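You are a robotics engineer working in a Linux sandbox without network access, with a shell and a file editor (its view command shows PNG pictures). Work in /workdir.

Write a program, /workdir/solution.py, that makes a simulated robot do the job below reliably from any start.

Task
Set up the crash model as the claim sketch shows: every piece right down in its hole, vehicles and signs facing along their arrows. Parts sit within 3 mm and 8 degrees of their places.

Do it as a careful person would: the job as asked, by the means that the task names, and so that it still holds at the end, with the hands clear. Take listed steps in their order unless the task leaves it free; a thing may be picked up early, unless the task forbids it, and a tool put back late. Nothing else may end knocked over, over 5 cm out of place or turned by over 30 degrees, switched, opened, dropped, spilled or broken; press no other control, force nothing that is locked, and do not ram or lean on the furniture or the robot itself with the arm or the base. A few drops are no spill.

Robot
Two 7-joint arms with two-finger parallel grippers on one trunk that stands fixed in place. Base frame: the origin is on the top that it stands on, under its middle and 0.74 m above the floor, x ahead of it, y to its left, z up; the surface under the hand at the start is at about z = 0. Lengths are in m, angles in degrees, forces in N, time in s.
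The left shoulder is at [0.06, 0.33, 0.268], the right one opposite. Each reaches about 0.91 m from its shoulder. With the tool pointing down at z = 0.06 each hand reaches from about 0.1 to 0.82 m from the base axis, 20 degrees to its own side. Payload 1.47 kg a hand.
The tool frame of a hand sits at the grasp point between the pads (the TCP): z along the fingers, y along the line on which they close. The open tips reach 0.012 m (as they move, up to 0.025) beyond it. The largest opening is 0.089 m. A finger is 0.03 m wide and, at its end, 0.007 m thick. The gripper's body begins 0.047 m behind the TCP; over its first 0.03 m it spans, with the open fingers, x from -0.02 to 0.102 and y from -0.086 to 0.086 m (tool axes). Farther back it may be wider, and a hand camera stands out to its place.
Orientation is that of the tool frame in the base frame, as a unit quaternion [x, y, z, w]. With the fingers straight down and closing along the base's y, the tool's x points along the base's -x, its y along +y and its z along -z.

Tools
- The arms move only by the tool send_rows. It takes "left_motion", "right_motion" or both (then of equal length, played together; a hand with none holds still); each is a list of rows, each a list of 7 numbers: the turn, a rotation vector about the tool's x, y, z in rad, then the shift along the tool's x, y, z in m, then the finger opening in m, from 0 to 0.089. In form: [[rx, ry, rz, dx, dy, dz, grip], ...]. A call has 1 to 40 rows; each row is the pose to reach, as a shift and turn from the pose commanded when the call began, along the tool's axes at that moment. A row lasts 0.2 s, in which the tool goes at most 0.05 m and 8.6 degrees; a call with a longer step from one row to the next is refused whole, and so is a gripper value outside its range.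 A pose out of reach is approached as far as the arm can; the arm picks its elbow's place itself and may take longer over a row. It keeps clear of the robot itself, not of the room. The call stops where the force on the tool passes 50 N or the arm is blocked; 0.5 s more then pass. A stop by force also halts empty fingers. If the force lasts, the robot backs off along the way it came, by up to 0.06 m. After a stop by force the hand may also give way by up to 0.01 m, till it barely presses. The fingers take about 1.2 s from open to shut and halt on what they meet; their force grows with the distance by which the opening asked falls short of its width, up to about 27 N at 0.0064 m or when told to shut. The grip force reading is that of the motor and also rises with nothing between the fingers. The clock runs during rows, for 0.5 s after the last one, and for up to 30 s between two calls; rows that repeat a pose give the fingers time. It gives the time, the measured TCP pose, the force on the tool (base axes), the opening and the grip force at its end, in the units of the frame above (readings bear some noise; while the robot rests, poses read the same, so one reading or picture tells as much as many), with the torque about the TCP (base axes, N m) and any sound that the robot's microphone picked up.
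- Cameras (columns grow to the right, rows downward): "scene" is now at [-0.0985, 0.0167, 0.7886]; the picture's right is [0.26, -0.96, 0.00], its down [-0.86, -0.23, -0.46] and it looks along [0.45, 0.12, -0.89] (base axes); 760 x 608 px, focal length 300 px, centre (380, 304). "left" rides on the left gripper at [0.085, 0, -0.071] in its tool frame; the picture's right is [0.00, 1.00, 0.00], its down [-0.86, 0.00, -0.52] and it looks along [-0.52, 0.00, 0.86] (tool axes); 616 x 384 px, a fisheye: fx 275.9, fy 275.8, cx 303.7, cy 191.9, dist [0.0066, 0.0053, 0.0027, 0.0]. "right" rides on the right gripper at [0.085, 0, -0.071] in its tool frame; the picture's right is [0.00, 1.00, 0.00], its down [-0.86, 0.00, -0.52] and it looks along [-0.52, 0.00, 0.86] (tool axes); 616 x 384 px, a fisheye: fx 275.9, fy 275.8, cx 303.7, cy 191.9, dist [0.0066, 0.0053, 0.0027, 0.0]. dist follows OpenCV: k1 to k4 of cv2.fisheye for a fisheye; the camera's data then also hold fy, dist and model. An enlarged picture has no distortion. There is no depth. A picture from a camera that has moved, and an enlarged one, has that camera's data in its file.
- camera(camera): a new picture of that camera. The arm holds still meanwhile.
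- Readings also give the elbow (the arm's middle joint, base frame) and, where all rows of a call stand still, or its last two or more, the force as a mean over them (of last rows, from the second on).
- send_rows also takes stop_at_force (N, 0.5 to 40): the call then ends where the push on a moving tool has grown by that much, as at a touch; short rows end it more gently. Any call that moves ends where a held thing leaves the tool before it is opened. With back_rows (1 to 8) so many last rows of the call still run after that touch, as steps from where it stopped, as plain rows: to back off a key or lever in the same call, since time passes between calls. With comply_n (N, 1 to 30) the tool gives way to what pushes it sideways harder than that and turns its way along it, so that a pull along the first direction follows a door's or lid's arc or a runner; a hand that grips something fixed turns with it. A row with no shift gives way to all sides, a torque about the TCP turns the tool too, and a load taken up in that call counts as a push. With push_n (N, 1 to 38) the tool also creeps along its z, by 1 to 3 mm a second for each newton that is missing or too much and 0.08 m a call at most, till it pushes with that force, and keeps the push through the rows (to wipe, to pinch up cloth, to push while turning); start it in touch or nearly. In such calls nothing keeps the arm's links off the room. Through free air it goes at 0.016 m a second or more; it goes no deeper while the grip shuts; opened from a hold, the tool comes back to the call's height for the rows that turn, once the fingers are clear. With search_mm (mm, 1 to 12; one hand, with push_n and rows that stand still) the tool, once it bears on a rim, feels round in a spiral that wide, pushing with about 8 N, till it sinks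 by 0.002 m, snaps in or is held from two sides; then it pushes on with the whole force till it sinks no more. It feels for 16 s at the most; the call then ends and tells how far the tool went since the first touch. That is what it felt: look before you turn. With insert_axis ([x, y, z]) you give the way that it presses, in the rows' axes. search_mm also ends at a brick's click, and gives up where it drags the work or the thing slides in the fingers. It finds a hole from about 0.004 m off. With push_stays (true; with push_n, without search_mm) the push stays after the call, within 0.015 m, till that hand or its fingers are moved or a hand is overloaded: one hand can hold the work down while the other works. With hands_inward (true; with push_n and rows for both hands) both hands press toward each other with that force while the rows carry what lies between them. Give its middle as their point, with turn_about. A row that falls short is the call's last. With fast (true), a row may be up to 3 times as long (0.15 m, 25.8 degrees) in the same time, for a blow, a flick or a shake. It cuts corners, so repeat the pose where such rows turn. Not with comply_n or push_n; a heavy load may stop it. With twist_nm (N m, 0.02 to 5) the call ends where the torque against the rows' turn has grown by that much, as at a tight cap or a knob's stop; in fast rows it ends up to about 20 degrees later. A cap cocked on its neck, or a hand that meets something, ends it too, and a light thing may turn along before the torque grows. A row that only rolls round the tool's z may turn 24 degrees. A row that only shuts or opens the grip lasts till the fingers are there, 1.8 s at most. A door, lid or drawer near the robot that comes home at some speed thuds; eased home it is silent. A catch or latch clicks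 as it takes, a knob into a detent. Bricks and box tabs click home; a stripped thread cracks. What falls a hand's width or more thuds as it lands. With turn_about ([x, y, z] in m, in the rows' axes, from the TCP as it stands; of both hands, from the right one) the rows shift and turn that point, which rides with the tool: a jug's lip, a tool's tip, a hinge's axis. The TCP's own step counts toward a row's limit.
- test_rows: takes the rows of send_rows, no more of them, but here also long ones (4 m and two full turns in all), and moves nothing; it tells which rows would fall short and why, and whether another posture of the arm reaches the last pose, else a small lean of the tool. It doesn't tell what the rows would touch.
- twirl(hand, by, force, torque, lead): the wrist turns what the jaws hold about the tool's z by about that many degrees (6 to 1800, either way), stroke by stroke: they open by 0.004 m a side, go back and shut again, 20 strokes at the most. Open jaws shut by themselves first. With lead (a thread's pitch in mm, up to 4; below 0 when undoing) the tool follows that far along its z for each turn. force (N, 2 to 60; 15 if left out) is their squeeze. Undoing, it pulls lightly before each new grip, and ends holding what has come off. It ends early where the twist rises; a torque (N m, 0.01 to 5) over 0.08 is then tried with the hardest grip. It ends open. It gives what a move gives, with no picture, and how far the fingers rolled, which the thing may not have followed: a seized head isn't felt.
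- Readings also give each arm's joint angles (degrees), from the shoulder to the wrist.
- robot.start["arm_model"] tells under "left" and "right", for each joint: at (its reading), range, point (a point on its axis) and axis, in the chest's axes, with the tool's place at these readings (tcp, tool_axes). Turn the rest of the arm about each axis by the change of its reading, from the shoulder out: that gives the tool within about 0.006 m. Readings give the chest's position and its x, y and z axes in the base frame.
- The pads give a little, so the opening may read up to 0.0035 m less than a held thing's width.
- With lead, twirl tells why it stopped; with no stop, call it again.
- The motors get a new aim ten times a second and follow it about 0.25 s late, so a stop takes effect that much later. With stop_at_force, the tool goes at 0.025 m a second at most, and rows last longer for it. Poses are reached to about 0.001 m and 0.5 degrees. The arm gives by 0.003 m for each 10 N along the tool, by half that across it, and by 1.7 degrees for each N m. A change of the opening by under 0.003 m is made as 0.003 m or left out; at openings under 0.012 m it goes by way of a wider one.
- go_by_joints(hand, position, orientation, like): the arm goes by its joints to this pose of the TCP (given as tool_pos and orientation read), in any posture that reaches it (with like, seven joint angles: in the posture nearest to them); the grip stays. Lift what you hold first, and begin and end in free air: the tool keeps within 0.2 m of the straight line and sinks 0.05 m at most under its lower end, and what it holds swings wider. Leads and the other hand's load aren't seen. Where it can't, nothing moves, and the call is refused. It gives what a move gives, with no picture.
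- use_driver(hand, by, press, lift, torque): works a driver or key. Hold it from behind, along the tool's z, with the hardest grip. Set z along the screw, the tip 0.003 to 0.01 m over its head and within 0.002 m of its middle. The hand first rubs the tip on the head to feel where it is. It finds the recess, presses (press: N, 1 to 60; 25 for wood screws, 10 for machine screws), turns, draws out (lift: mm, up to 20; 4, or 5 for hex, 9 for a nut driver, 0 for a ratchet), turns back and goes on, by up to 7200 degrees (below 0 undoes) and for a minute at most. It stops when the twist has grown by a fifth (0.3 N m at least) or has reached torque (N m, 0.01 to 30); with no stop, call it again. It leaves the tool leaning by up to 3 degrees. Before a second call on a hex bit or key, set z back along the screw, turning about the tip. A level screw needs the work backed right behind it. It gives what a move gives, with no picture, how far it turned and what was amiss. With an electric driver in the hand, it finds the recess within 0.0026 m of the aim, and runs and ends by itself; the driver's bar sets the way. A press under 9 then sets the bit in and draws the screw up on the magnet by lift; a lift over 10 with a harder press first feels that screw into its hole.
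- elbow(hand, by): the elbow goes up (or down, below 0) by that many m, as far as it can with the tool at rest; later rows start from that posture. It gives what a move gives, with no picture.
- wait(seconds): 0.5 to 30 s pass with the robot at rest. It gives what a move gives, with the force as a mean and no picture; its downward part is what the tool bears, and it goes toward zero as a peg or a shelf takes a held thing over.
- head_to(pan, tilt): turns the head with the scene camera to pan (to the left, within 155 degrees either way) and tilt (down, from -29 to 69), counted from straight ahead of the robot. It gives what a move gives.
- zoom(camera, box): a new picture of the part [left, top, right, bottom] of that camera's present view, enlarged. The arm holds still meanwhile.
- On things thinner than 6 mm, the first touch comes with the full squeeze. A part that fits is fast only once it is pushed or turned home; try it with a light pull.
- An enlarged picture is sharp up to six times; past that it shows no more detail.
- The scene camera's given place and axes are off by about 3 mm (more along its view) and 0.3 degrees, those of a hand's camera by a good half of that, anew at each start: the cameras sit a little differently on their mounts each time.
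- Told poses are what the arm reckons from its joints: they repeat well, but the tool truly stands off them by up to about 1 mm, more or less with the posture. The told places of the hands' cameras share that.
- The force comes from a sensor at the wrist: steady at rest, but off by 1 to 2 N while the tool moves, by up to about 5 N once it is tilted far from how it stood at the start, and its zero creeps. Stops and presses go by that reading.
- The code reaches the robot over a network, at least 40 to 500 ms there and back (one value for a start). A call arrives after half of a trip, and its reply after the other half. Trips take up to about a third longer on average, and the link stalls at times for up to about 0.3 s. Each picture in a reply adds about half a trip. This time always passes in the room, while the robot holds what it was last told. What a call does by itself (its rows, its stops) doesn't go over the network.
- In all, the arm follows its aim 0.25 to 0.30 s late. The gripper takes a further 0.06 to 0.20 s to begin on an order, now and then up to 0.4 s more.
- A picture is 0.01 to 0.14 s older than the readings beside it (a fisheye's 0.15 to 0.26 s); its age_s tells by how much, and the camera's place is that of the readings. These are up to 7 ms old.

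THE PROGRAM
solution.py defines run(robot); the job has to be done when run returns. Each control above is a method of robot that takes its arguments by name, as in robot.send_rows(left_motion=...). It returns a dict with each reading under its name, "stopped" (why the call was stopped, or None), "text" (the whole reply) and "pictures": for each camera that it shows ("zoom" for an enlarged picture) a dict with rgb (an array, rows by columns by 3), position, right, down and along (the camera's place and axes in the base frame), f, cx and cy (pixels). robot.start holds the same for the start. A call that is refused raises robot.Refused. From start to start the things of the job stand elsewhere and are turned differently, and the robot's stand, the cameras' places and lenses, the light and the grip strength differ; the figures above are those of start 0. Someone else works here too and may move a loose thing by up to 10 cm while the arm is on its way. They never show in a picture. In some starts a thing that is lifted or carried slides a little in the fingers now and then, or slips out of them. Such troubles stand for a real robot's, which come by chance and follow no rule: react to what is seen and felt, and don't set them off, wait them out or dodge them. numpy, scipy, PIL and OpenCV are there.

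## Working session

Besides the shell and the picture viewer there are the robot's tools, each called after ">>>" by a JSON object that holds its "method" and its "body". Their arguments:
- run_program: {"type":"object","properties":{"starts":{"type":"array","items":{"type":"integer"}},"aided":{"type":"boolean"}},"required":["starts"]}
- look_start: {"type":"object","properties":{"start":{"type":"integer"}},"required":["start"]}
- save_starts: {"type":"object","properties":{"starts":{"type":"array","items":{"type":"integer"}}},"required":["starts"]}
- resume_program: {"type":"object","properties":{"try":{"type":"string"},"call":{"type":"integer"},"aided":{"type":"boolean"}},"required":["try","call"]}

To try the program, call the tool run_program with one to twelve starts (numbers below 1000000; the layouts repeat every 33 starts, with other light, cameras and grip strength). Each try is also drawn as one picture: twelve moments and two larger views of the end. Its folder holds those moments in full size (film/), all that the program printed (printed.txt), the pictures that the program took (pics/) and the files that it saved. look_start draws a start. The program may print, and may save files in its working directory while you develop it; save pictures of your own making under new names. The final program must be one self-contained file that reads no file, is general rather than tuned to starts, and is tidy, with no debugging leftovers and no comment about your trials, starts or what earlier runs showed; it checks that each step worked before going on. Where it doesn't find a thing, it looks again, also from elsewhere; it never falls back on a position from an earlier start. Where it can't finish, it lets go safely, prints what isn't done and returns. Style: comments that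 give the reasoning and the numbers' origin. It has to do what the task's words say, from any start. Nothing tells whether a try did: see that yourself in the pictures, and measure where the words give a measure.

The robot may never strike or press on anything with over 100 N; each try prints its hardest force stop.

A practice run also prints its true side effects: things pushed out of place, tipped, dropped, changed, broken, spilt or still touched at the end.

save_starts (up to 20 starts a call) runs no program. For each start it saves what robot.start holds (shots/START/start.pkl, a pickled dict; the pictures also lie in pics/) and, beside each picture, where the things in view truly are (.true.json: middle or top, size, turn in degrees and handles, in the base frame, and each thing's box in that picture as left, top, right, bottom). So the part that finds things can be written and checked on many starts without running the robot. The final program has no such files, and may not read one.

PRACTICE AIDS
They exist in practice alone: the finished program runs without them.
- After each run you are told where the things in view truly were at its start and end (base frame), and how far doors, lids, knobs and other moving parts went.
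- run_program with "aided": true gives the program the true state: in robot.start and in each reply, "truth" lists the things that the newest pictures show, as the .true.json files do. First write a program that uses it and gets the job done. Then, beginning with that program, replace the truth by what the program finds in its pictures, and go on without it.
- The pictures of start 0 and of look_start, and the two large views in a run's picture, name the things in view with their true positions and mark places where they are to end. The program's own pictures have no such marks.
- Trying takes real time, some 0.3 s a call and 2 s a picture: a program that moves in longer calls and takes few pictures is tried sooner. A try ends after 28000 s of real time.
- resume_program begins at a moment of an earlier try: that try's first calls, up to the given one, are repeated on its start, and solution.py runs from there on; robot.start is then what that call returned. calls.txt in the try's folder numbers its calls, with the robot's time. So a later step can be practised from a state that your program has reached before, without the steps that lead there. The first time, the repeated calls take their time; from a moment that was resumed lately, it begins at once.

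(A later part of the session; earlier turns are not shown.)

```bash
cd /workdir; grep -n "school" runs/017_start5/log.txt | cut -c1-200; grep -A22 "MOVE school" runs/017_start5/log.txt | cut -c1-170
```

```text
33:[4] read school sign (150, 70, 0) 0 match 0.87 lead 6225
60:[40]   found school sign scene 0.74 [ 440. -247.   39.] up 1.00
181:[67]   examined school sign as school sign 0.93 [ 450.4 -253.7   39.1] moved 12.0 up 1.00 gap 0.1 plain
607:[131] MOVE school sign up 1.00 left w5 tip [ 0.  2. 40.] lean -10/-10 cost 2.4 -> OWN t=821
611:[132]   examined school sign as school sign 0.87 [ 445.5 -248.1   39.2] moved 7.4 up 1.00 gap 0.1 
615:[132]   replan school sign up 1.00 left w5 tip [ 0. -2. 40.] lean -10/-10 cost 0.7 -> OWN
620:[132]   put school sign up 1.00 left w5 tip [ 1. -2. 40.] lean -10/-10 cost 0.1 -> OWN
636:[132]   sits? school sign left share 0.85 [-0.19 -0.16 -0.35] [-0.33 -0.   -0.41]
764:[144]   sits? school sign scene share 0.76 [-0.19  0.04 -0.  ] [ 0.12 -0.19  0.09]
[131] MOVE school sign up 1.00 left w5 tip [ 0.  2. 40.] lean -10/-10 cost 2.4 -> OWN t=821
[131]   posture off [-17.   3.  28.  -0. -23.   1.  11.] links 100 mm
[131]   bearings left [-2.08 -0.49 -1.29] 0.5 deg
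[131]   picture 118 left t=832
[132]   examined school sign as school sign 0.87 [ 445.5 -248.1   39.2] moved 7.4 up 1.00 gap 0.1 
[132]     rival 0.94
[132]     trued 0.87 -> 0.89 [ 0.06  0.03 -0.12]
[132]       truth: err [-0.4  1.8  0.1] yaw 180 tilt 0/0 z 0.039
[132]   replan school sign up 1.00 left w5 tip [ 0. -2. 40.] lean -10/-10 cost 0.7 -> OWN
[132]   gripped True gap 5.2 of 5.0 off [ 0.27 -0.77 -0.01]
[132]   picture 119 left t=842
[132]   in hand: share 0.84 moved [ 0.66 -0.57  0.21] [0.04 0.65 0.28]
[132]       truth: err [-0.2  1.   0.1] yaw -179 tilt 1/0 z 0.084
[132]   put school sign up 1.00 left w5 tip [ 1. -2. 40.] lean -10/-10 cost 0.1 -> OWN
[132]   posture off [-41.   3.  42.   0.  -6.  -0.   5.] links 100 mm
[132]   picture 120 left t=847
[132]   in hand: share 0.84 moved [-0.46  0.68 -0.33] [ 0.05  0.62 -0.29]
[132]       truth: err [1.2 0.  0.4] yaw -180 tilt 1/1 z 0.134
[132]     refit board share 0.92 [-0.24  0.18 -0.16] [ 0.15  0.12 -0.1 ]
[132]   picture 121 left t=852
[132]   in hand: share 0.83 moved [ 0.16  0.21 -0.51] [-0.2  -0.36 -0.05]
[132]       truth: err [ 0.9  0.3 -0.4] yaw 180 tilt 0/1 z 0.07
[132]     refit board share 0.94 [ 0.27 -0.14  0.09] [ 0.07 -0.05 -0.03]
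```

```bash
cd /workdir; ls; wc -l src/*.py; ls runs* 2>/dev/null | tail -20; cat dev/sum.sh dev/lg.sh
```

```text
all.py
dev
pics
runs
shots
solution.py
src
src_bak1
src_bak2
src_bak3
start0
v
   206 src/a_geom.py
   169 src/b_shapes.py
   266 src/c_vision.py
   130 src/d_find.py
   137 src/e_body.py
   349 src/f_world.py
   322 src/g_arm.py
   290 src/h_plan.py
   361 src/i_survey.py
   279 src/j_job.py
    14 src/z_run.py
  2523 total
015_start6
016_start1
016_start13
016_start19
016_start22
016_start27
016_start6
017_start0
017_start19
017_start2
017_start27
017_start3
017_start4
017_start5
mock_011_start27_0
mock_011_start6_2
mock_012_start1_0
mock_012_start22_1
mock_012_start26_3
mock_012_start31_4
#!/bin/bash
# sum.sh run... : one line per move
for r in "$@"; do echo "== $r"; grep -h "MOVE\|in hand\|sits?\|pushed\|SETBACK\|no way\|no plan\|REVIEW\|END\|unwound\|stopped\|FAULT\|searched" /workdir/runs/$r/log.txt | sed 's/^\[[0-9]*\] *//' | awk '/^MOVE/{s=$0; sub(/tip \[[^]]*\] /,"",s); sub(/^MOVE /,"",s); printf "\n%s:",s; next} /in hand/{printf " %s",$4; next} /pushed/{printf " L%s",$3; next} /sits/{ if ($0 !~ /scene/) {for(i=1;i<=NF;i++) if($i=="share") printf " C%s",$(i+1)}; next} /^no plan/{if ($0!=last) printf " [%s]",$0; last=$0; next} {printf " [%s]",substr($0,1,70)}'; echo; done
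#!/bin/bash
# lg.sh run t0 t1 : log between robot times
awk -v a=$2 -v b=$3 '{ if (match($0,/t=[0-9]+/)) t=substr($0,RSTART+2,RLENGTH-2)+0; if (t>=a && t<=b) print }' runs/$1/log.txt | grep -v "missed by [2-4]\.\|rival\|holder moved" | sed 's/^\[[0-9]*\] *//; s/  */ /g; s/picture \([0-9]*\) \([a-z]\)[a-z]* t=/#\1\2 t=/' | cut -c1-160 | awk '/^#/{printf "%s ", $0; next}{print}'
```

```bash
cd /workdir; cat src/f_world.py
```

```text
# ---------------------------------------------------------------- what stands where

# The pieces, step by step as the leaflet lists them.
STEPS = [("car", "pickup"), ("van", "bus"), ("marker", "hydrant", "barrel", "barrel"),
         ("stop sign", "stop sign", "speed sign", "school sign"), ("tree", "tree", "lamp")]
KIT = [kind for step in STEPS for kind in step]


class Thing:
    """A shape with its pose, which is None while the thing is lost."""

    def __init__(self, kind, shape, T=None):
        self.kind, self.shape, self.T = kind, shape, T
        self.measured = False       # by a hand camera, from close by, leaving no doubt of kind and heading
        self.place = None           # the Place that it has been checked to sit in
        self.moves, self.failures = 0, 0

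    @property
    def centre(self):
        return carry(self.T, self.shape.centre)

    def lose(self):
        self.T, self.measured, self.place = None, False, None


class Place:
    """A piece's pose in a hole of a slab or, with no slab, on level ground. `kind` is what the sketch wants there."""

    def __init__(self, slab, local, kind=None):
        self.slab, self.local, self.kind = slab, local, kind
        self.drawn = self       # the sketch's own place, of which this may be another heading

    @property
    def T(self):
        return self.slab.T @ self.local if self.slab else self.local

    def headings(self, any_way):
        places = [Place(self.slab, self.local @ quarter, self.kind) for quarter in QUARTER_TURNS[:4 if any_way else 1]]
        for place in places:
            place.drawn = self
        return places


def holes_of(slab):
    return HOLE_POSES if slab.kind == "board" else pose(position=HOLDER_HOLES * MM)


class Block:
    """An obstacle: a box with its upright edges rounded by `disc`, grown all round by `ball`."""

    def __init__(self, T, half, disc=0.0, ball=0.0):
        self.T, self.half, self.disc, self.ball = T, np.array(half, float), disc, ball
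        extent = np.abs(T[:3, :3]) @ self.half + ball
        self.bounds = np.concatenate([T[:3, 3] - extent, -T[:3, 3] - extent])

    def distance(self, points):
        """From points, given as three rows."""
        local = np.float32(self.T[:3, :3].T) @ points - np.float32(self.T[:3, 3] @ self.T[:3, :3])[:, None]
        x, y, z = np.abs(local) - np.float32(self.half - (self.disc, self.disc, 0))[:, None]
        side = np.sqrt(np.maximum(x, 0) ** 2 + np.maximum(y, 0) ** 2) + np.minimum(np.maximum(x, y), 0) - np.float32(self.disc)
        outside = np.sqrt(np.maximum(side, 0) ** 2 + np.maximum(z, 0) ** 2)
        return outside + np.minimum(np.maximum(side, z), 0) - np.float32(self.ball)


def rod(a, b, radius):
    a, b = np.asarray(a, float), np.asarray(b, float)
    return Block(pose(frame_along(unit(b - a)), (a + b) / 2), (0, 0, norm(b - a) / 2), ball=radius)


@lru_cache(None)
def blocks_of(shape):
    """A thing's first three solids and its largest ones, each as a box or a cylinder."""
    if shape in (SKETCH, LEAFLET):
        return [Block(SHEET @ pose(position=(0, 0.148, -0.05)), (0.21, 0.15, 0.05))]
    blocks = []
    for k, solid in enumerate(shape.solids):
        low, high = solid.corners.min(0), solid.corners.max(0)
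        half = (high - low) / 2
        if half.min() > MM and (k < 3 or (len(shape.solids) < 8 and solid.hull.volume > 2e-7)):
            radius = norm((solid.corners - (low + high) / 2)[:, :2]).max()
            is_disc = radius < 1.05 * half[:2].min()
            blocks.append(Block(pose(position=(low + high) / 2), half, half[:2].min() * is_disc))
    return blocks


def clearance(blocks, points, radii=0.0, enough=0.03):
    """Least distance (up to `enough`) from each set of balls (..., n, 3) to some obstacles."""
    least = np.full(points.shape[:-2], enough)
    if not points.size or not blocks:
        return least
    sets = np.ascontiguousarray(points.reshape(-1, *points.shape[-2:]).T, np.float32)
    radii = np.broadcast_to(radii, points.shape[-2])[:, None]
    reach = np.vstack([sets.max(2), -sets.min(2)]) + radii.T + enough
    near = (np.array([block.bounds for block in blocks])[:, :, None] < reach).all(1)        # only these can matter
    for k in np.flatnonzero(near.any(1)):
        distance = blocks[k].distance(sets[:, near[k]].reshape(3, -1)).reshape(-1, sets.shape[2])
        least = np.minimum(least, (distance - radii[near[k]]).min(0).reshape(least.shape))
    return least


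TRUNK_BLOCKS = [Block(pose(position=(0, 0, 0.006)), (0.056, 0.056, 0.006), 0.056),
                Block(pose(position=(0.015, 0, 0.045)), (0.05, 0.032, 0.045)), rod((0, 0, 0.06), (-0.14, 0, 0.68), 0.04)]
for _hand in SIDES:
    TRUNK_BLOCKS += [Block(pose(position=shoulder(_hand) * (1, 1, 0) + Z * z), (r, r, h), r)
                     for r, z, h in ((0.064, 0.006, 0.006), (0.05, 0.09, 0.09), (0.08, 0.25, 0.08))]
    TRUNK_BLOCKS.append(Block(pose(position=(-0.005, shoulder(_hand)[1], 0.04)), (0.03, 0.03, 0.04)))        # its plugs


class World:
    def __init__(self):
        self.board = Thing("board", BOARD)
        self.holders = [Thing("holder", HOLDER), Thing("holder", HOLDER)]
        self.sketch, self.leaflet = Thing("sketch", SKETCH), Thing("leaflet", LEAFLET)
        self.pieces = [Thing(kind, SHAPES[kind]) for kind in KIT]
        self.places = []
        self.middle = 0.0       # y of the desk's middle

    def known(self, but=()):
        things = [self.board, *self.holders, self.sketch, self.leaflet, *self.pieces]
        return [thing for thing in things if thing.T is not None and thing not in but]

    def slabs(self):
        return [slab for slab in (self.board, *self.holders) if slab.T is not None]

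    def ground(self, but=None):
        return Ground([(slab.shape, slab.T) for slab in self.slabs() if slab is not but])

    def slab_under(self, point):
        return next((slab for slab in self.slabs() if Ground([(slab.shape, slab.T)]).height(point[None])[0] > 0), None)

    def free_places(self, kind):
        taken = [piece.place for piece in self.pieces]
        return [place for place in self.places if place.kind == kind and place not in taken]

    def on_desk(self, points):
        """Which points are over the part of the desk that lies before the stands."""
        inside = (points[:, 0] > -0.05) & (points[:, 0] < 0.64) & (np.abs(points[:, 1] - self.middle) < 0.62)
        inside &= clearance(TRUNK_BLOCKS, points[:, None]) > 4 * MM
        for stand in (self.sketch, self.leaflet):
            if stand.T is not None:
                local = carry(inverse(stand.T), points)
                inside &= (np.abs(local[:, 0]) > 0.225) | (local[:, 1] < 0.55 * local[:, 2])
        return inside

    def obstacles(self, but=()):
        """The things on the desk, the desk, the counter to its right, and what stands behind it."""
        edge = self.middle - 0.6
        room = [((0, 0, -1), (2, 2, 1)), ((1.8, 0, 0), (1, 2, 1)), ((0, edge - 1, 0), (2, 1, 0.17)),
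                ((0, edge - 1.08, 0), (2, 1, 0.36))]
        return [Block(pose(position=middle), half) for middle, half in room] + self.blocks(self.known(but))

    def blocks(self, things, but=None):
        """Things as obstacles; a piece not yet seen from close by is given 3 mm more."""
        return [Block(thing.T @ part.T, part.half, part.disc, 3 * MM * (thing in self.pieces and not thing.measured))
                for thing in things if thing.T is not None and thing is not but for part in blocks_of(thing.shape)]

    def shift(self, slab, T):
        """Gives a slab a new pose; what stands on it goes along."""
        for piece in self.pieces:
            if piece.T is not None and self.slab_under(piece.centre) is slab:
                piece.T = T @ inverse(slab.T) @ piece.T
        slab.T = T


def flat_pose(thing, x, y, yaw):
    height = {"board": BOARD_TOP, "holder": HOLDER_TOP}.get(thing.kind, 0.0)
    return pose(about(Z, yaw), np.stack(np.broadcast_arrays(x, y, height), -1))


def fit_flat(view, thing, T, reaches, doubt=0.02):
    """Fits the board, a holder or a stand, which all stand level, to its edges."""
    level = flat_pose(thing, *T[:2, 3], yaw_of(T))
    prior = stiffness([doubt, doubt, doubt / 10], [0.3 * DEG, 0.3 * DEG, doubt / 0.25])
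    return fit_edges(thing.shape, T, view, prior, reaches, level)


def find_flat(view, thing, ground):
    """Searches the free desk for the board, a holder or a stand; gives a pose and its edge share."""
    shape = LEAFLET_AND_DESK if thing.kind == "leaflet" else thing.shape
    if thing.kind in ("board", "holder"):
        xs, yaws = np.arange(0.1, 0.55, 0.025), np.arange(0, 360, 10)
    else:        # a stand faces the robot from the back of the desk
        xs, yaws = np.arange(0.36, 0.7, 0.02), np.arange(-120, -59, 6)
    poses = flat_pose(thing, *grid(xs, np.arange(-0.7, 0.71, 0.025), yaws * DEG).T)
    pixels, _ = view.project(poses[:, :3, 3])
    in_view = (np.abs(pixels / view.size - 0.5) < 0.7).all(1)
    poses = poses[in_view & (ground.height(poses[:, :3, 3], -0.06 * (thing.kind == "holder")) == 0)]
    if not len(poses):
        return None, 0.0
    px = MM * view.f / np.median(norm(poses[:, :3, 3] - view.origin))

    def score(poses, mm):
        if thing.kind == "holder":
            return view.holder_score(poses, 3 * mm * MM)
        return view.colour_score(shape, poses, round(mm * px))

    scores, fits = score(poses, 6), []
    for _ in range(6):
        T = poses[np.argmax(scores)]
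        scores[(norm(poses[:, :3, 3] - T[:3, 3]) < 0.04) & (angle_between(poses, T) < 20 * DEG)] = -np.inf
        T, _ = climb(partial(score, mm=2), shape, T, [0.012, 0.012, 0], [0, 0, 4 * DEG], rounds=4)
        T, share = fit_flat(view, thing, T, [int(np.clip(mm * px, 3, 24)) for mm in (14, 8, 4, 2)])
        fits.append((share ** 2 * score(T[None], 2)[0], T, share))
    return max(fits, key=lambda fit: fit[0])[1:]


def colour_cast(view, board_pose):
    """Gains that even out a camera's colour cast and brightness, from the board's greys; None if too few show."""
    points = grid(np.arange(-175, 176, 5.0), np.arange(-130, 131, 5.0), (0,)) * MM
    paint = BOARD.colours[BOARD.cast(points + Z * 0.01, -Z)[1]]
    seen, shows = view.sample(carry(board_pose, points))
    usable = shows & np.isin(paint, [COLOUR_INDEX[name] for name in ("road", "paving", "white")]) & (seen.max(1) < 235)
    if usable.sum() < 100:
        return None
    ratios = np.log(np.array(list(COLOURS.values()))[paint[usable]] / (seen[usable] + 1))
    brightness = np.percentile(ratios.mean(1), 65)        # glare brightens a part of the board
    return np.exp(np.median(ratios - ratios.mean(1, keepdims=True), 0) + np.clip(brightness, -0.25, 0.25))


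def read_sketch(view, T, board):
    """The places that the sketch shows, or None if any symbol or arrow is in doubt.

    Each symbol is tried on each hole in each heading. Its merit is by how much it matches the
    picture better than the bare map does; the kit is then matched to the holes as a whole.
    """
    palette, plain = np.array(list(COLOURS.values()), float), Shape(printed(street_map(*MAP_COLOURS)))

    def bare(points):
        return palette[np.minimum(plain.colours[plain.cast(points + Z * 0.01, -Z)[1]], UNKNOWN - 1)]

    everywhere = grid(np.arange(-175, 176, 5.0), np.arange(-130, 131, 5.0), (0,)) * MM
    seen, shows = view.sample(carry(T @ MAP, everywhere))
    if shows.mean() < 0.9:
        return None
    gain = np.median(bare(everywhere)[shows] / (seen[shows] + 1), 0)
    merits, matches = {}, {}
    for kind in set(KIT):
        points, colours = symbol(kind)
        on_map = carry(HOLE_POSES[:, None] @ QUARTER_TURNS, points).reshape(-1, 3)
        seen = gain * np.vstack([view.sample(carry(T @ MAP, part))[0] for part in np.array_split(on_map, 10)])
        drawn = np.minimum(norm(seen.reshape(len(HOLES), 4, -1, 3) - palette[colours]), 90)
        blank = np.minimum(norm(seen - bare(on_map)), 90).reshape(drawn.shape)
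        merits[kind], matches[kind] = (blank - drawn).sum(2), (drawn < 60).mean(2)
    places = []
    for k, hole in zip(*linear_sum_assignment([merits[kind].max(1) for kind in KIT], maximize=True)):
        kind = KIT[k]
        order = np.argsort(-merits[kind][hole])
        lead = merits[kind][hole, order[0]] - merits[kind][hole, order[1]]
        log("read", kind, HOLES[hole], order[0], "match %.2f lead %.0f" % (matches[kind][hole, order[0]], lead))  #dbg
        if matches[kind][hole, order[0]] < 0.5 or (not is_round(kind) and lead < 1500):        # an arrow's head gives 5000
            return None
        places.append(Place(board, HOLE_POSES[hole] @ QUARTER_TURNS[order[0]], kind))
    return places


def printed_side(view, T):
    """1 if a sign's lettering is where this pose has it, -1 if it is on the other side, 0 if that doesn't show."""
    towards = unit(carry(inverse(T), view.origin) - Z * 52 * MM)[0]
    face = grid((2.6 * np.sign(towards),), np.arange(-7, 7.1, 0.5), np.arange(48, 56.1, 0.5)) * MM
    colours, shows = view.sample(carry(T, face))
    if abs(towards) < 0.25 or shows.mean() < 0.9:
        return 0
    brightness, plane = np.log(colours[:, 1] + 12), np.column_stack([face[:, 1:], np.ones(len(face))])
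    rough = np.std(brightness - plane @ np.linalg.lstsq(plane, brightness, rcond=None)[0])
    view.rough = rough  #dbg
    return int(np.sign(towards)) * (int(rough > 0.06) - int(rough < 0.035))        # grain alone gives about 0.015


class Sighting:
    """A pose in which a kind of piece may show in a view, fitted to the edges there."""

    def __init__(self, view, kind, ground, T):
        self.view, self.kind = view, kind
        self.T, self.share = settle(view, kind, ground, T)
        self.plain = kind not in SIGNS        # whether the view leaves no doubt which way it faces
        if kind in SIGNS:
            front = printed_side(view, self.T)
            self.plain = front != 0
            if front < 0:
                self.T, self.share = settle(view, kind, ground, self.T @ HALF_TURN)
        self.centre = carry(self.T, SHAPES[kind].centre)
        self.gap = ground.gap_below(SHAPES[kind])(self.T)[0]
        self.weigh()

    def weigh(self):
        """Trust runs from 0 to 1: the edges must fit, the colours agree, and the piece rest on something.

        Of two rivals for the same pixels, the one that explains more of them has the higher merit.
        """
        evidence, area = evidence_for(self.view, self.kind, self.T)
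        colours = np.clip(0.2 + 0.7 * evidence + 3 * max(self.share - 0.7, 0), 0, 1)        # glare spoils colours, not edges
        self.trust = self.share * colours / (1 + (self.gap / (9 * MM)) ** 4)
        self.merit = self.trust ** 2 * max(evidence + 0.5, 0.1) * area


def drawn_to_colours(view, kind, T, shift=4 * MM, spin=6 * DEG):
    """A pose moved to where the piece's colours are; they reach farther than its edges do."""
    px = view.f / norm(T[:3, 3] - view.origin)
    for scale in (1, 0.4):
        score = partial(view.colour_score, SHAPES[kind], blur=round(0.35 * shift * scale * px))
        T = climb(score, SHAPES[kind], T, scale * shift * np.array([1, 1, 0.2]), scale * spin)[0]
    return T


def polished(sighting, ground):
    """Tries again from near a sighting that fits only in part, as when windows are matched one too far along."""
    view, kind = sighting.view, sighting.kind
    for _ in range(3):
        if not 0.25 < sighting.share < 0.8:
            break
        steps = [step * MM * X for step in (-10, -4, 4, 10) * (kind in VEHICLES)] + [0 * X]
        starts = [drawn_to_colours(view, kind, sighting.T)] + [sighting.T @ pose(position=step) for step in steps]
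        best = max((Sighting(view, kind, ground, T) for T in starts), key=lambda other: other.merit)
        if best.merit < 1.05 * sighting.merit:
            break
        sighting = best
    return sighting


def with_rivals(sighting, ground):
    """A sighting and, for a vehicle, the half-turned poses that have much the same outline."""
    kind, rivals = sighting.kind, []
    if kind in VEHICLES and sighting.trust > 0.25:
        for axis in sighting.T[:3, :3].T:
            T = nudged(sighting.T, np.concatenate([0 * axis, np.pi * axis]), sighting.centre)
            rivals.append(Sighting(sighting.view, kind, ground, shifted(T, -Z * ground.gap_below(SHAPES[kind])(T)[0])))
        rivals.append(polished(max(rivals, key=lambda rival: rival.merit), ground))
    return [polished(sighting, ground) if sighting.trust > 0.25 else sighting, *rivals]


def sightings(view, kind, ground, allowed, any_way=False, count=4):
    found = []
    for pixel in peaks(view, kind, allowed, count):
        options = guesses(view, kind, ground, pixel, any_way, 5 if any_way else 4)
        fitted = [Sighting(view, kind, ground, T) for T, score in options
                  if score > 0.5 * options[0][1] and evidence_for(view, kind, T)[0] > 0.25]
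        if fitted:
            found += with_rivals(max(fitted, key=lambda sighting: sighting.merit), ground) + fitted
    return [sighting for sighting in found if allowed(sighting.centre[None])[0]]


def evidence_for(view, kind, T):
    """The mean colour evidence over the area within a piece's outline (what is hidden gives none), and that area."""
    shape = SHAPES[kind]
    centre = carry(T, shape.centre)
    area = shape.aspect(int(np.argmax(DIRECTIONS @ (T[:3, :3].T @ (view.origin - centre)))))[2]
    return view.colour_score(shape, T[None])[0] / (area * (view.f / view.project(centre)[1]) ** 2), area
```

```bash
cd /workdir; cat src/i_survey.py
```

```text
# ---------------------------------------------------------------- taking stock

# Large pieces are looked for first: once found, they can't be taken for smaller ones.
SEARCH_ORDER = [(*VEHICLES, "tree"), (*SIGNS, "marker", "barrel", "lamp"), ("hydrant",)]
SURE = 0.5     # least trust in a sighting


class Survey:
    """Finds the things on the desk and keeps track of them."""

    def __init__(self, rig):
        self.rig, self.world = rig, rig.world
        self.mirages = []       # (kind, place) where a close look showed no such piece

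    def take_stock(self):
        world = self.world
        for arm in self.rig.arms.values():        # straight up first: nothing is known of the desk yet
            arm.line(shifted(arm.aim, np.array([-0.05, 0, 0.12])))
        self.park()
        self.find_furnishings([world.board, world.sketch, world.leaflet, *world.holders])
        if world.board.T is None or world.sketch.T is None:
            raise Setback("the board or the sketch is not to be seen")
        pairs = [[world.board], [world.sketch, world.leaflet], world.holders]
        world.middle = np.median([np.mean([thing.T[1, 3] for thing in pair]) for pair in pairs
                                  if all(thing.T is not None for thing in pair)])
        seen = world.board.T
        for arm in self.rig.arms.values():
            with suppress(NoWay):        # piece and hole are measured in one picture, so most of that error cancels anyway
                self.calibrate(arm)
            arm.park()
        error = (world.board.T - seen)[:3, 3]        # the head's camera is off by what a hand's finds the board moved
        if norm(error) < 0.02:
            self.rig.scene_error = error
            for thing in world.known([world.board]):
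                thing.T = flat_pose(thing, *(thing.T[:3, 3] + error)[:2], yaw_of(thing.T))
        self.read_sketch()
        self.complete()

    def park(self):
        for arm in self.rig.arms.values():
            arm.park()

    def wide_views(self):
        """Ever other views of the desk as a whole."""
        for pan in (None, 0, 25, -25):
            if pan is not None:
                self.rig.turn_head(pan)
            yield self.rig.look("scene", np.array([0.3, self.world.middle + (pan or 0) * 0.01, 0]), 480)
        for hand, side in SIDES.items():
            yield self.rig.look(hand, np.array([0.35, 0.3 * side, 0]), 330)

    def find_furnishings(self, missing):
        """Finds the board, stands or holders, wherever they are on the desk; tells whether all were found."""
        for view in self.wide_views():
            for thing in list(missing):
                T, share = find_flat(self.rig.expect(view, thing), thing, self.world.ground(thing))
                log(thing.kind, None if T is None else (T[:3, 3] / MM, "yaw %.1f share %.2f" % (yaw_of(T) / DEG, share)))  #dbg
                if share > 0.5:
                    self.world.shift(thing, T)
                    missing = [other for other in missing if other is not thing]
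                    if thing is self.world.board:
                        self.balance(view)
            if not missing:
                return True
        return False

    def check_furnishings(self):
        """Clears the view and finds again whichever of the board, holders and stands has been moved."""
        self.park()
        world, view = self.world, next(self.wide_views())
        moved = []
        for thing in world.known(world.pieces):
            T, share = fit_flat(self.rig.expect(view, thing), thing, thing.T, (5, 3, 2), 4 * MM)
            log("  still there?", thing.kind, "%.2f" % share, (T - thing.T)[:3, 3] / MM)  #dbg
            if share < 0.35:
                moved.append(thing)
        if moved:
            self.find_furnishings(moved)

    def balance(self, view):
        """Takes the colour cast out of a view, and of that camera's later ones."""
        gain = colour_cast(self.rig.expect(view, self.world.board), self.world.board.T)
        if gain is not None:
            self.rig.gains[view.name] = self.rig.gains[view.name] * gain
            view.tint(gain)

    def calibrate(self, arm):
        """Measures how a hand's camera sits on its mount.

        Where the pads show gives that across the line of sight, the board's known height along it.
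        """
        board = self.world.board
        self.go_and_see(arm, board.T[:3, 3], 0.3)
        view = self.rig.look(arm.hand, carry(arm.tool, Z * 0.02), 520)
        T, board_share = fit_edges(BOARD, board.T, self.rig.expect(view, board), stiffness(0.01, 2 * DEG), (16, 8, 4, 3))
        self.balance(view)
        view.expect([])
        pads, share = fit_edges(Shape(finger_parts(arm.gap)[:4]), arm.tool, view, stiffness(2 * MM, 0.05 * DEG), (14, 8, 4, 3))
        if min(share, board_share) > 0.4:
            error, sight = arm.tool[:3, 3] - pads[:3, 3], carry(arm.tool, Z * 0.005) - view.origin
            error += sight * (BOARD_TOP - T[2, 3] - error[2]) / sight[2]
            arm.camera_error = arm.tool[:3, :3].T @ error
            board.T = flat_pose(board, *(T[:3, 3] + error)[:2], yaw_of(T))
        log("pads", arm.hand, arm.camera_error / MM, "shares %.2f %.2f" % (share, board_share), board.T[:3, 3] / MM)  #dbg

    def read_sketch(self):
        """Reads the sketch with the scene camera or, where that leaves doubt, with a hand's."""
        sketch = self.world.sketch
        middle = carry(sketch.T @ MAP, np.zeros(3))
        for camera in ("scene", "right", "left"):
            if camera != "scene":
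                self.go_and_see(self.rig.arms[camera], middle, 0.36, (50, 35, 65), towards=-sketch.T[:3, 1])
            view = self.rig.look(camera, middle, 1200 if camera == "scene" else 450)
            T = fit_edges(SKETCH, sketch.T, self.rig.expect(view, sketch), stiffness(0.01, 2 * DEG), (12, 8, 5, 3, 3))[0]
            self.world.places = read_sketch(view, T, self.world.board)
            self.park()
            if self.world.places:
                return
        raise Setback("the sketch can't be read")

    def viewpoints(self, arm, point, distance, heights, towards):
        """Tool poses from which the hand's camera has a free sight of a point, the handiest first.

        `heights` are elevations in degrees, in order of preference; `towards` is a preferred side.
        """
        obstacles = self.world.obstacles() + arm.robot_blocks()
        points, room = gripper_balls(round(FULLY_OPEN / MM), False)
        options = []
        for rank, azimuth in product(range(len(heights)), np.arange(0, 360, 30) * DEG):
            elevation = heights[rank] * DEG
            outward = np.array([np.cos(azimuth) * np.cos(elevation), np.sin(azimuth) * np.cos(elevation), np.sin(elevation)])
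            right = np.array([np.sin(azimuth), -np.cos(azimuth), 0])
            T = pose(np.column_stack([right, np.cross(right, outward), -outward]), point + distance * outward) @ inverse(CAMERA)
            cost = arm.posture(T, obstacles)[1]
            if np.isfinite(cost) and clearance(obstacles, carry(T, points), room) > 0.025:
                sight = point + np.arange(0.055, distance, 0.01)[:, None] * outward
                hidden = clearance(obstacles, sight) < 0.012
                options.append((cost + 0.5 * rank + 4 * hidden + 0.3 * angle_between(T, arm.tool) - 4 * outward @ towards, T))
        return [T for _, T in sorted(options, key=lambda option: option[0])]

    def go_and_see(self, arm, point, distance, heights=(65, 80, 50), towards=np.zeros(3)):
        arm.other.park()
        for T in self.viewpoints(arm, point, distance, heights, towards)[:4]:
            try:
                return arm.travel(T, FULLY_OPEN)
            except NoWay:
                continue
        raise NoWay("no viewpoint can be reached")

    def send_a_camera(self, point, distance, **wishes):
        """Brings the handier arm's camera to see a point; gives that arm, or None."""
        for arm in sorted(self.rig.arms.values(), key=lambda arm: -point[1] * SIDES[arm.hand] - 0.1 * arm.other.parked):
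            try:
                self.go_and_see(arm, point, distance, **wishes)
                return arm
            except NoWay:
                continue
        return None

    def lost(self):
        return [piece for piece in self.world.pieces if piece.T is None]

    def spot(self, views, any_way=False, sure=SURE):
        """Looks for the lost pieces in some views."""
        ground = self.world.ground()
        for kinds in SEARCH_ORDER:
            found = [sighting for kind in kinds if any(piece.kind == kind for piece in self.lost()) for view in views
                     for sighting in sightings(self.rig.expect(view), kind, ground, self.world.on_desk, any_way)]
            found = [sighting for sighting in found if sighting.trust > sure + 0.15 * sum(
                kind == sighting.kind and norm(place - sighting.centre) < 0.02 for kind, place in self.mirages)]
            for sighting in sorted(found, key=lambda sighting: -sighting.merit):
                piece = next((piece for piece in self.lost() if piece.kind == sighting.kind), None)
                if piece:
                    self.rig.expect(sighting.view)        # what has been found since may explain it
                    sighting.weigh()
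                    if sighting.trust > sure and all(norm(other.centre - sighting.centre) > 0.018
                                                     for other in self.world.known() if other in self.world.pieces):
                        piece.T, piece.measured, piece.place = sighting.T, False, None
                        log("  found", piece.kind, sighting.view.name, "%.2f" % sighting.trust, (piece.centre / MM).round(), "up %.2f" % piece.T[2, 2])  #dbg

    def search(self):
        """Searches the desk till no piece is lost: from the head, then by hand where the head can't see.

        A second round looks at everything by hand, also for pieces that lean on something.
        """
        desk = grid(np.arange(-0.04, 0.62, 0.02), self.world.middle + np.arange(-0.6, 0.61, 0.02), (0.025,))
        desk = desk[self.world.on_desk(desk)]
        self.check_furnishings()
        views = [self.rig.look("scene", np.array([x, self.world.middle + y, 0]), 1600)
                 for x, y in product((0.07, 0.25, 0.47), (-0.45, -0.15, 0.15, 0.45))]
        self.spot(views)
        self.spot(views)        # with most things explained, the faint ones stand out
        for thorough in (False, True):
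            unseen = desk if thorough else self.beyond(desk, views)
            while self.lost() and len(unseen):
                crowd = norm(unseen[:, None] - unseen) < 0.11
                near = crowd[np.argmax(crowd.sum(1))]
                point = unseen[near].mean(0)
                unseen = unseen[~near]
                arm = self.send_a_camera(point, 0.38)
                if arm:
                    view = self.rig.look(arm.hand, point, 720)
                    self.spot([view], thorough, SURE - 0.1 * thorough)
                    unseen = self.beyond(unseen, [view])
            if not thorough:
                self.spot(views, True)

    def beyond(self, points, views):
        """Those points round which no view would show a whole piece."""
        for view in views:
            around = points[:, None] + 0.025 * np.array([X, -X, Y, -Y]) + 0.03 * Z
            points = points[~self.rig.expect(view).shows(*view.project(around)).all(1)]
        return points

    def examine(self, piece, view, reach=0.045):
        """Measures a piece in a close view, against the poses and kinds that it could be taken for.

        Tells whether it is there, within `reach` of where it was thought to be.
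        """
        ground, centre = self.world.ground(), piece.centre
        self.rig.expect(view, piece)
        kinds = SIGNS if piece.kind in SIGNS and not piece.measured else [piece.kind]
        found = [rival for kind in kinds for rival in with_rivals(Sighting(view, kind, ground, piece.T), ground)]
        if not piece.measured or found[0].trust < 0.75:
            for kind in kinds:
                found += with_rivals(Sighting(view, kind, ground, drawn_to_colours(view, kind, piece.T)), ground)
                found += sightings(view, kind, ground, lambda points: norm((points - centre)[:, :2]) < reach, True, 2)
        best = max(found, key=lambda sighting: sighting.merit)
        if piece.measured and found[0].merit > 0.85 * best.merit:        # a near tie is no reason to doubt what was seen before
            best = found[0]
        log("  examined", piece.kind, "as", best.kind, "%.2f" % best.trust, (best.centre / MM).round(1), "moved %.1f" % (norm(best.centre - centre) / MM), "up %.2f gap %.1f" % (best.T[2, 2], best.gap / MM), "plain" if best.plain else "")  #dbg
        if best.kind != piece.kind or best.trust < SURE:
            return False
        rivals = [other.merit for other in found if other.kind != best.kind or norm(other.T[:3, 2] - best.T[:3, 2]) > 0.6
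                  or (not is_round(best.kind) and angle_between(other.T, best.T) > 0.6)]
        log("    rival %.2f" % (max(rivals, default=0) / best.merit))  #dbg
        same = piece.measured and norm(best.centre - centre) < 6 * MM and best is found[0]
        piece.T, piece.measured = self.trued(best), same or (best.plain and max(rivals, default=0) < 0.8 * best.merit)
        for place in self.world.free_places(piece.kind):
            off = inverse(place.T) @ piece.T
            if piece.measured and norm(off[:3, 3]) < 5 * MM and off[2, 2] > 0.98 and (is_round(piece.kind) or off[0, 0] > 0.98):
                self.accept(piece, place, view)
        return True

    def trued(self, sighting):
        """A piece that seems nearly upright is so exactly, and a round one in a hole is turned as the hole is."""
        T, shape, ground = sighting.T, SHAPES[sighting.kind], self.world.ground()
        if T[2, 2] < np.cos(8 * DEG):
            return T
        yaw, doubt = yaw_of(T), 5 * DEG
        if is_round(sighting.kind) and ground.seated(T):
            slab = self.world.slab_under(T[:3, 3])
            yaw, doubt = yaw_of(min(slab.T @ holes_of(slab), key=lambda hole: norm((hole - T)[:3, 3]))), 0.2 * DEG
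        upright, share = fit_edges(shape, pose(turn(Z * yaw), T[:3, 3]), sighting.view, stiffness(4 * MM, (0.2 * DEG, 0.2 * DEG, doubt)),
                                   sighting.view.reaches(T[:3, 3], 1.5, 1, 0.7), gap_below=ground.gap_below(shape))
        log("    trued %.2f -> %.2f" % (sighting.share, share), (upright - T)[:3, 3] / MM)  #dbg
        return upright if share > sighting.share - 0.12 else T

    def sits_in(self, piece, place, view):
        """Whether a piece shows right down in a place, and not back to front.

        The peg ties it to the hole, so how far it shows from there gives its height.
        """
        self.rig.expect(view, piece)
        prior, reaches = stiffness((0.3 * MM, 0.3 * MM, 4 * MM), 2 * DEG), view.reaches(place.T[:3, 3], 3, 2, 1.2, 0.6)
        T, share = fit_edges(piece.shape, place.T, view, prior, reaches)
        off = inverse(place.T) @ T
        log("  sits?", piece.kind, view.name, "share %.2f" % share, off[:3, 3] / MM, turn_of(off[:3, :3]) / DEG)  #dbg
        if piece.kind in VEHICLES and fit_edges(piece.shape, place.T @ HALF_TURN, view, prior, reaches)[1] > share + 0.05:
            return False
        if piece.kind in SIGNS and printed_side(view, T) < 0:
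            return False
        off_turn = np.arccos(min(off[2, 2], 1)) if is_round(piece.kind) else angle_between(T, place.T)
        return share > 0.55 and norm(off[:2, 3]) < 2 * MM and abs(off[2, 3]) < 2.5 * MM and off_turn < 6 * DEG

    def accept(self, piece, place, view):
        """Counts a piece as being in a place if a view shows it there; tells whether it does."""
        if not self.sits_in(piece, place, view):
            return False
        piece.T, piece.measured, piece.place = place.T, True, place.drawn if place.kind else None
        return True

    def review(self):
        """Checks from the head that all that has been placed is still there. What is in doubt gets a close look."""
        self.check_furnishings()
        board, unchecked = self.world.board, [piece for piece in self.world.pieces if piece.place]
        for corner in grid((-0.08, 0.08), (-0.06, 0.06), (0.03,)):
            view = self.rig.look("scene", carry(board.T, corner), 1800)
            if self.refit(board, view, 4 * MM):
                unchecked = [piece for piece in unchecked if not (self.shows_whole(piece, view) and self.sits_in(piece, piece.place, view))]
        for piece in unchecked:
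            piece.measured, piece.place = False, None
        self.complete()

    def shows_whole(self, piece, view):
        return self.rig.expect(view, piece).shows(*view.project(carry(piece.T, piece.shape.corners)), 8).mean() > 0.7

    def close_up(self, arm, piece, margin=0.03):
        """A picture of a piece with a margin round it, as far as the camera can enlarge (sixfold)."""
        self.rig.rest()
        distance = norm(piece.centre - carry(arm.tool, CAMERA[:3, 3]))
        return self.rig.look(arm.hand, piece.centre, min(1600, 308 * distance / (piece.shape.radius + margin)))

    def in_sight(self, arm, piece):
        """Whether a hand's camera, where it is, has a good view of a piece."""
        camera = arm.tool @ CAMERA
        sight = piece.centre - camera[:3, 3]
        way = camera[:3, 3] + sight * np.linspace(0, 1, 40)[:, None]
        fingers = gripper_shape(round(arm.gap / MM), False)
        rays = (carry(piece.T, piece.shape.corners) - camera[:3, 3]) @ arm.tool[:3, :3]
        return (norm(sight) < 0.36 and unit(sight) @ camera[:3, 2] > np.cos(30 * DEG)
                and clearance(self.world.obstacles([piece]) + TRUNK_BLOCKS, way[:-4]) > 0.01
                and not np.isfinite(fingers.cast(CAMERA[:3, 3], rays)[0]).any())

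    def confirm(self, piece, attempt):
        """Looks closely at a piece, each attempt from another side, and at what else is in doubt there."""
        side = np.zeros(3) if attempt == 0 else turn(Z * attempt * 110 * DEG) @ X
        if piece.kind in SIGNS and piece.T[2, 2] > 0.7:        # a sign that stands is best seen from before or behind
            side += 0.7 * piece.T[:3, 0] * np.sign(piece.T[0, 0] * -1)
        arm = self.send_a_camera(piece.centre, 0.25, heights=(55, 70, 45), towards=side)
        if arm is None:
            return self.give_up_on(piece)
        for other in self.world.pieces:
            if other.T is not None and not other.measured and (other is piece or self.in_sight(arm, other)):
                view = self.close_up(arm, other)
                self.refit_slabs(view)
                if not self.examine(other, view) and other is piece:
                    self.give_up_on(piece)
                    self.spot([view], True)

    def give_up_on(self, piece):
        """The piece isn't where it was thought to be. Only a surer sighting there will count from now on."""
        self.mirages.append((piece.kind, piece.centre))
        piece.lose()

    def refit(self, slab, view, doubt):
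        """Corrects the board or a holder by what shows of it in a view; tells whether that fits."""
        T, share = fit_flat(self.rig.expect(view, slab), slab, slab.T, (24, 12, 6, 4, 3), doubt)
        log("    refit", slab.kind, "share %.2f" % share, (T - slab.T)[:3, 3] / MM, turn_of(T[:3, :3] @ slab.T[:3, :3].T) / DEG)  #dbg
        if share > 0.55:
            slab.T = T
            for piece in self.world.pieces:
                if piece.place:
                    piece.T = piece.place.T
        return share > 0.55

    def refit_slabs(self, view):
        for slab in self.world.slabs():
            if len(self.rig.expect(view, slab).outline(slab.shape, slab.T, 100)[0]) > 25:
                self.refit(slab, view, 4 * MM)

    def complete(self):
        """Searches and looks till every piece is known for sure, or three rounds are spent."""
        for attempt in range(3):
            if self.lost():
                self.search()
            for piece in sorted(self.world.pieces, key=lambda piece: 0 if piece.T is None else -piece.centre[1]):
                if piece.T is not None and not piece.measured:
                    self.confirm(piece, attempt)
```

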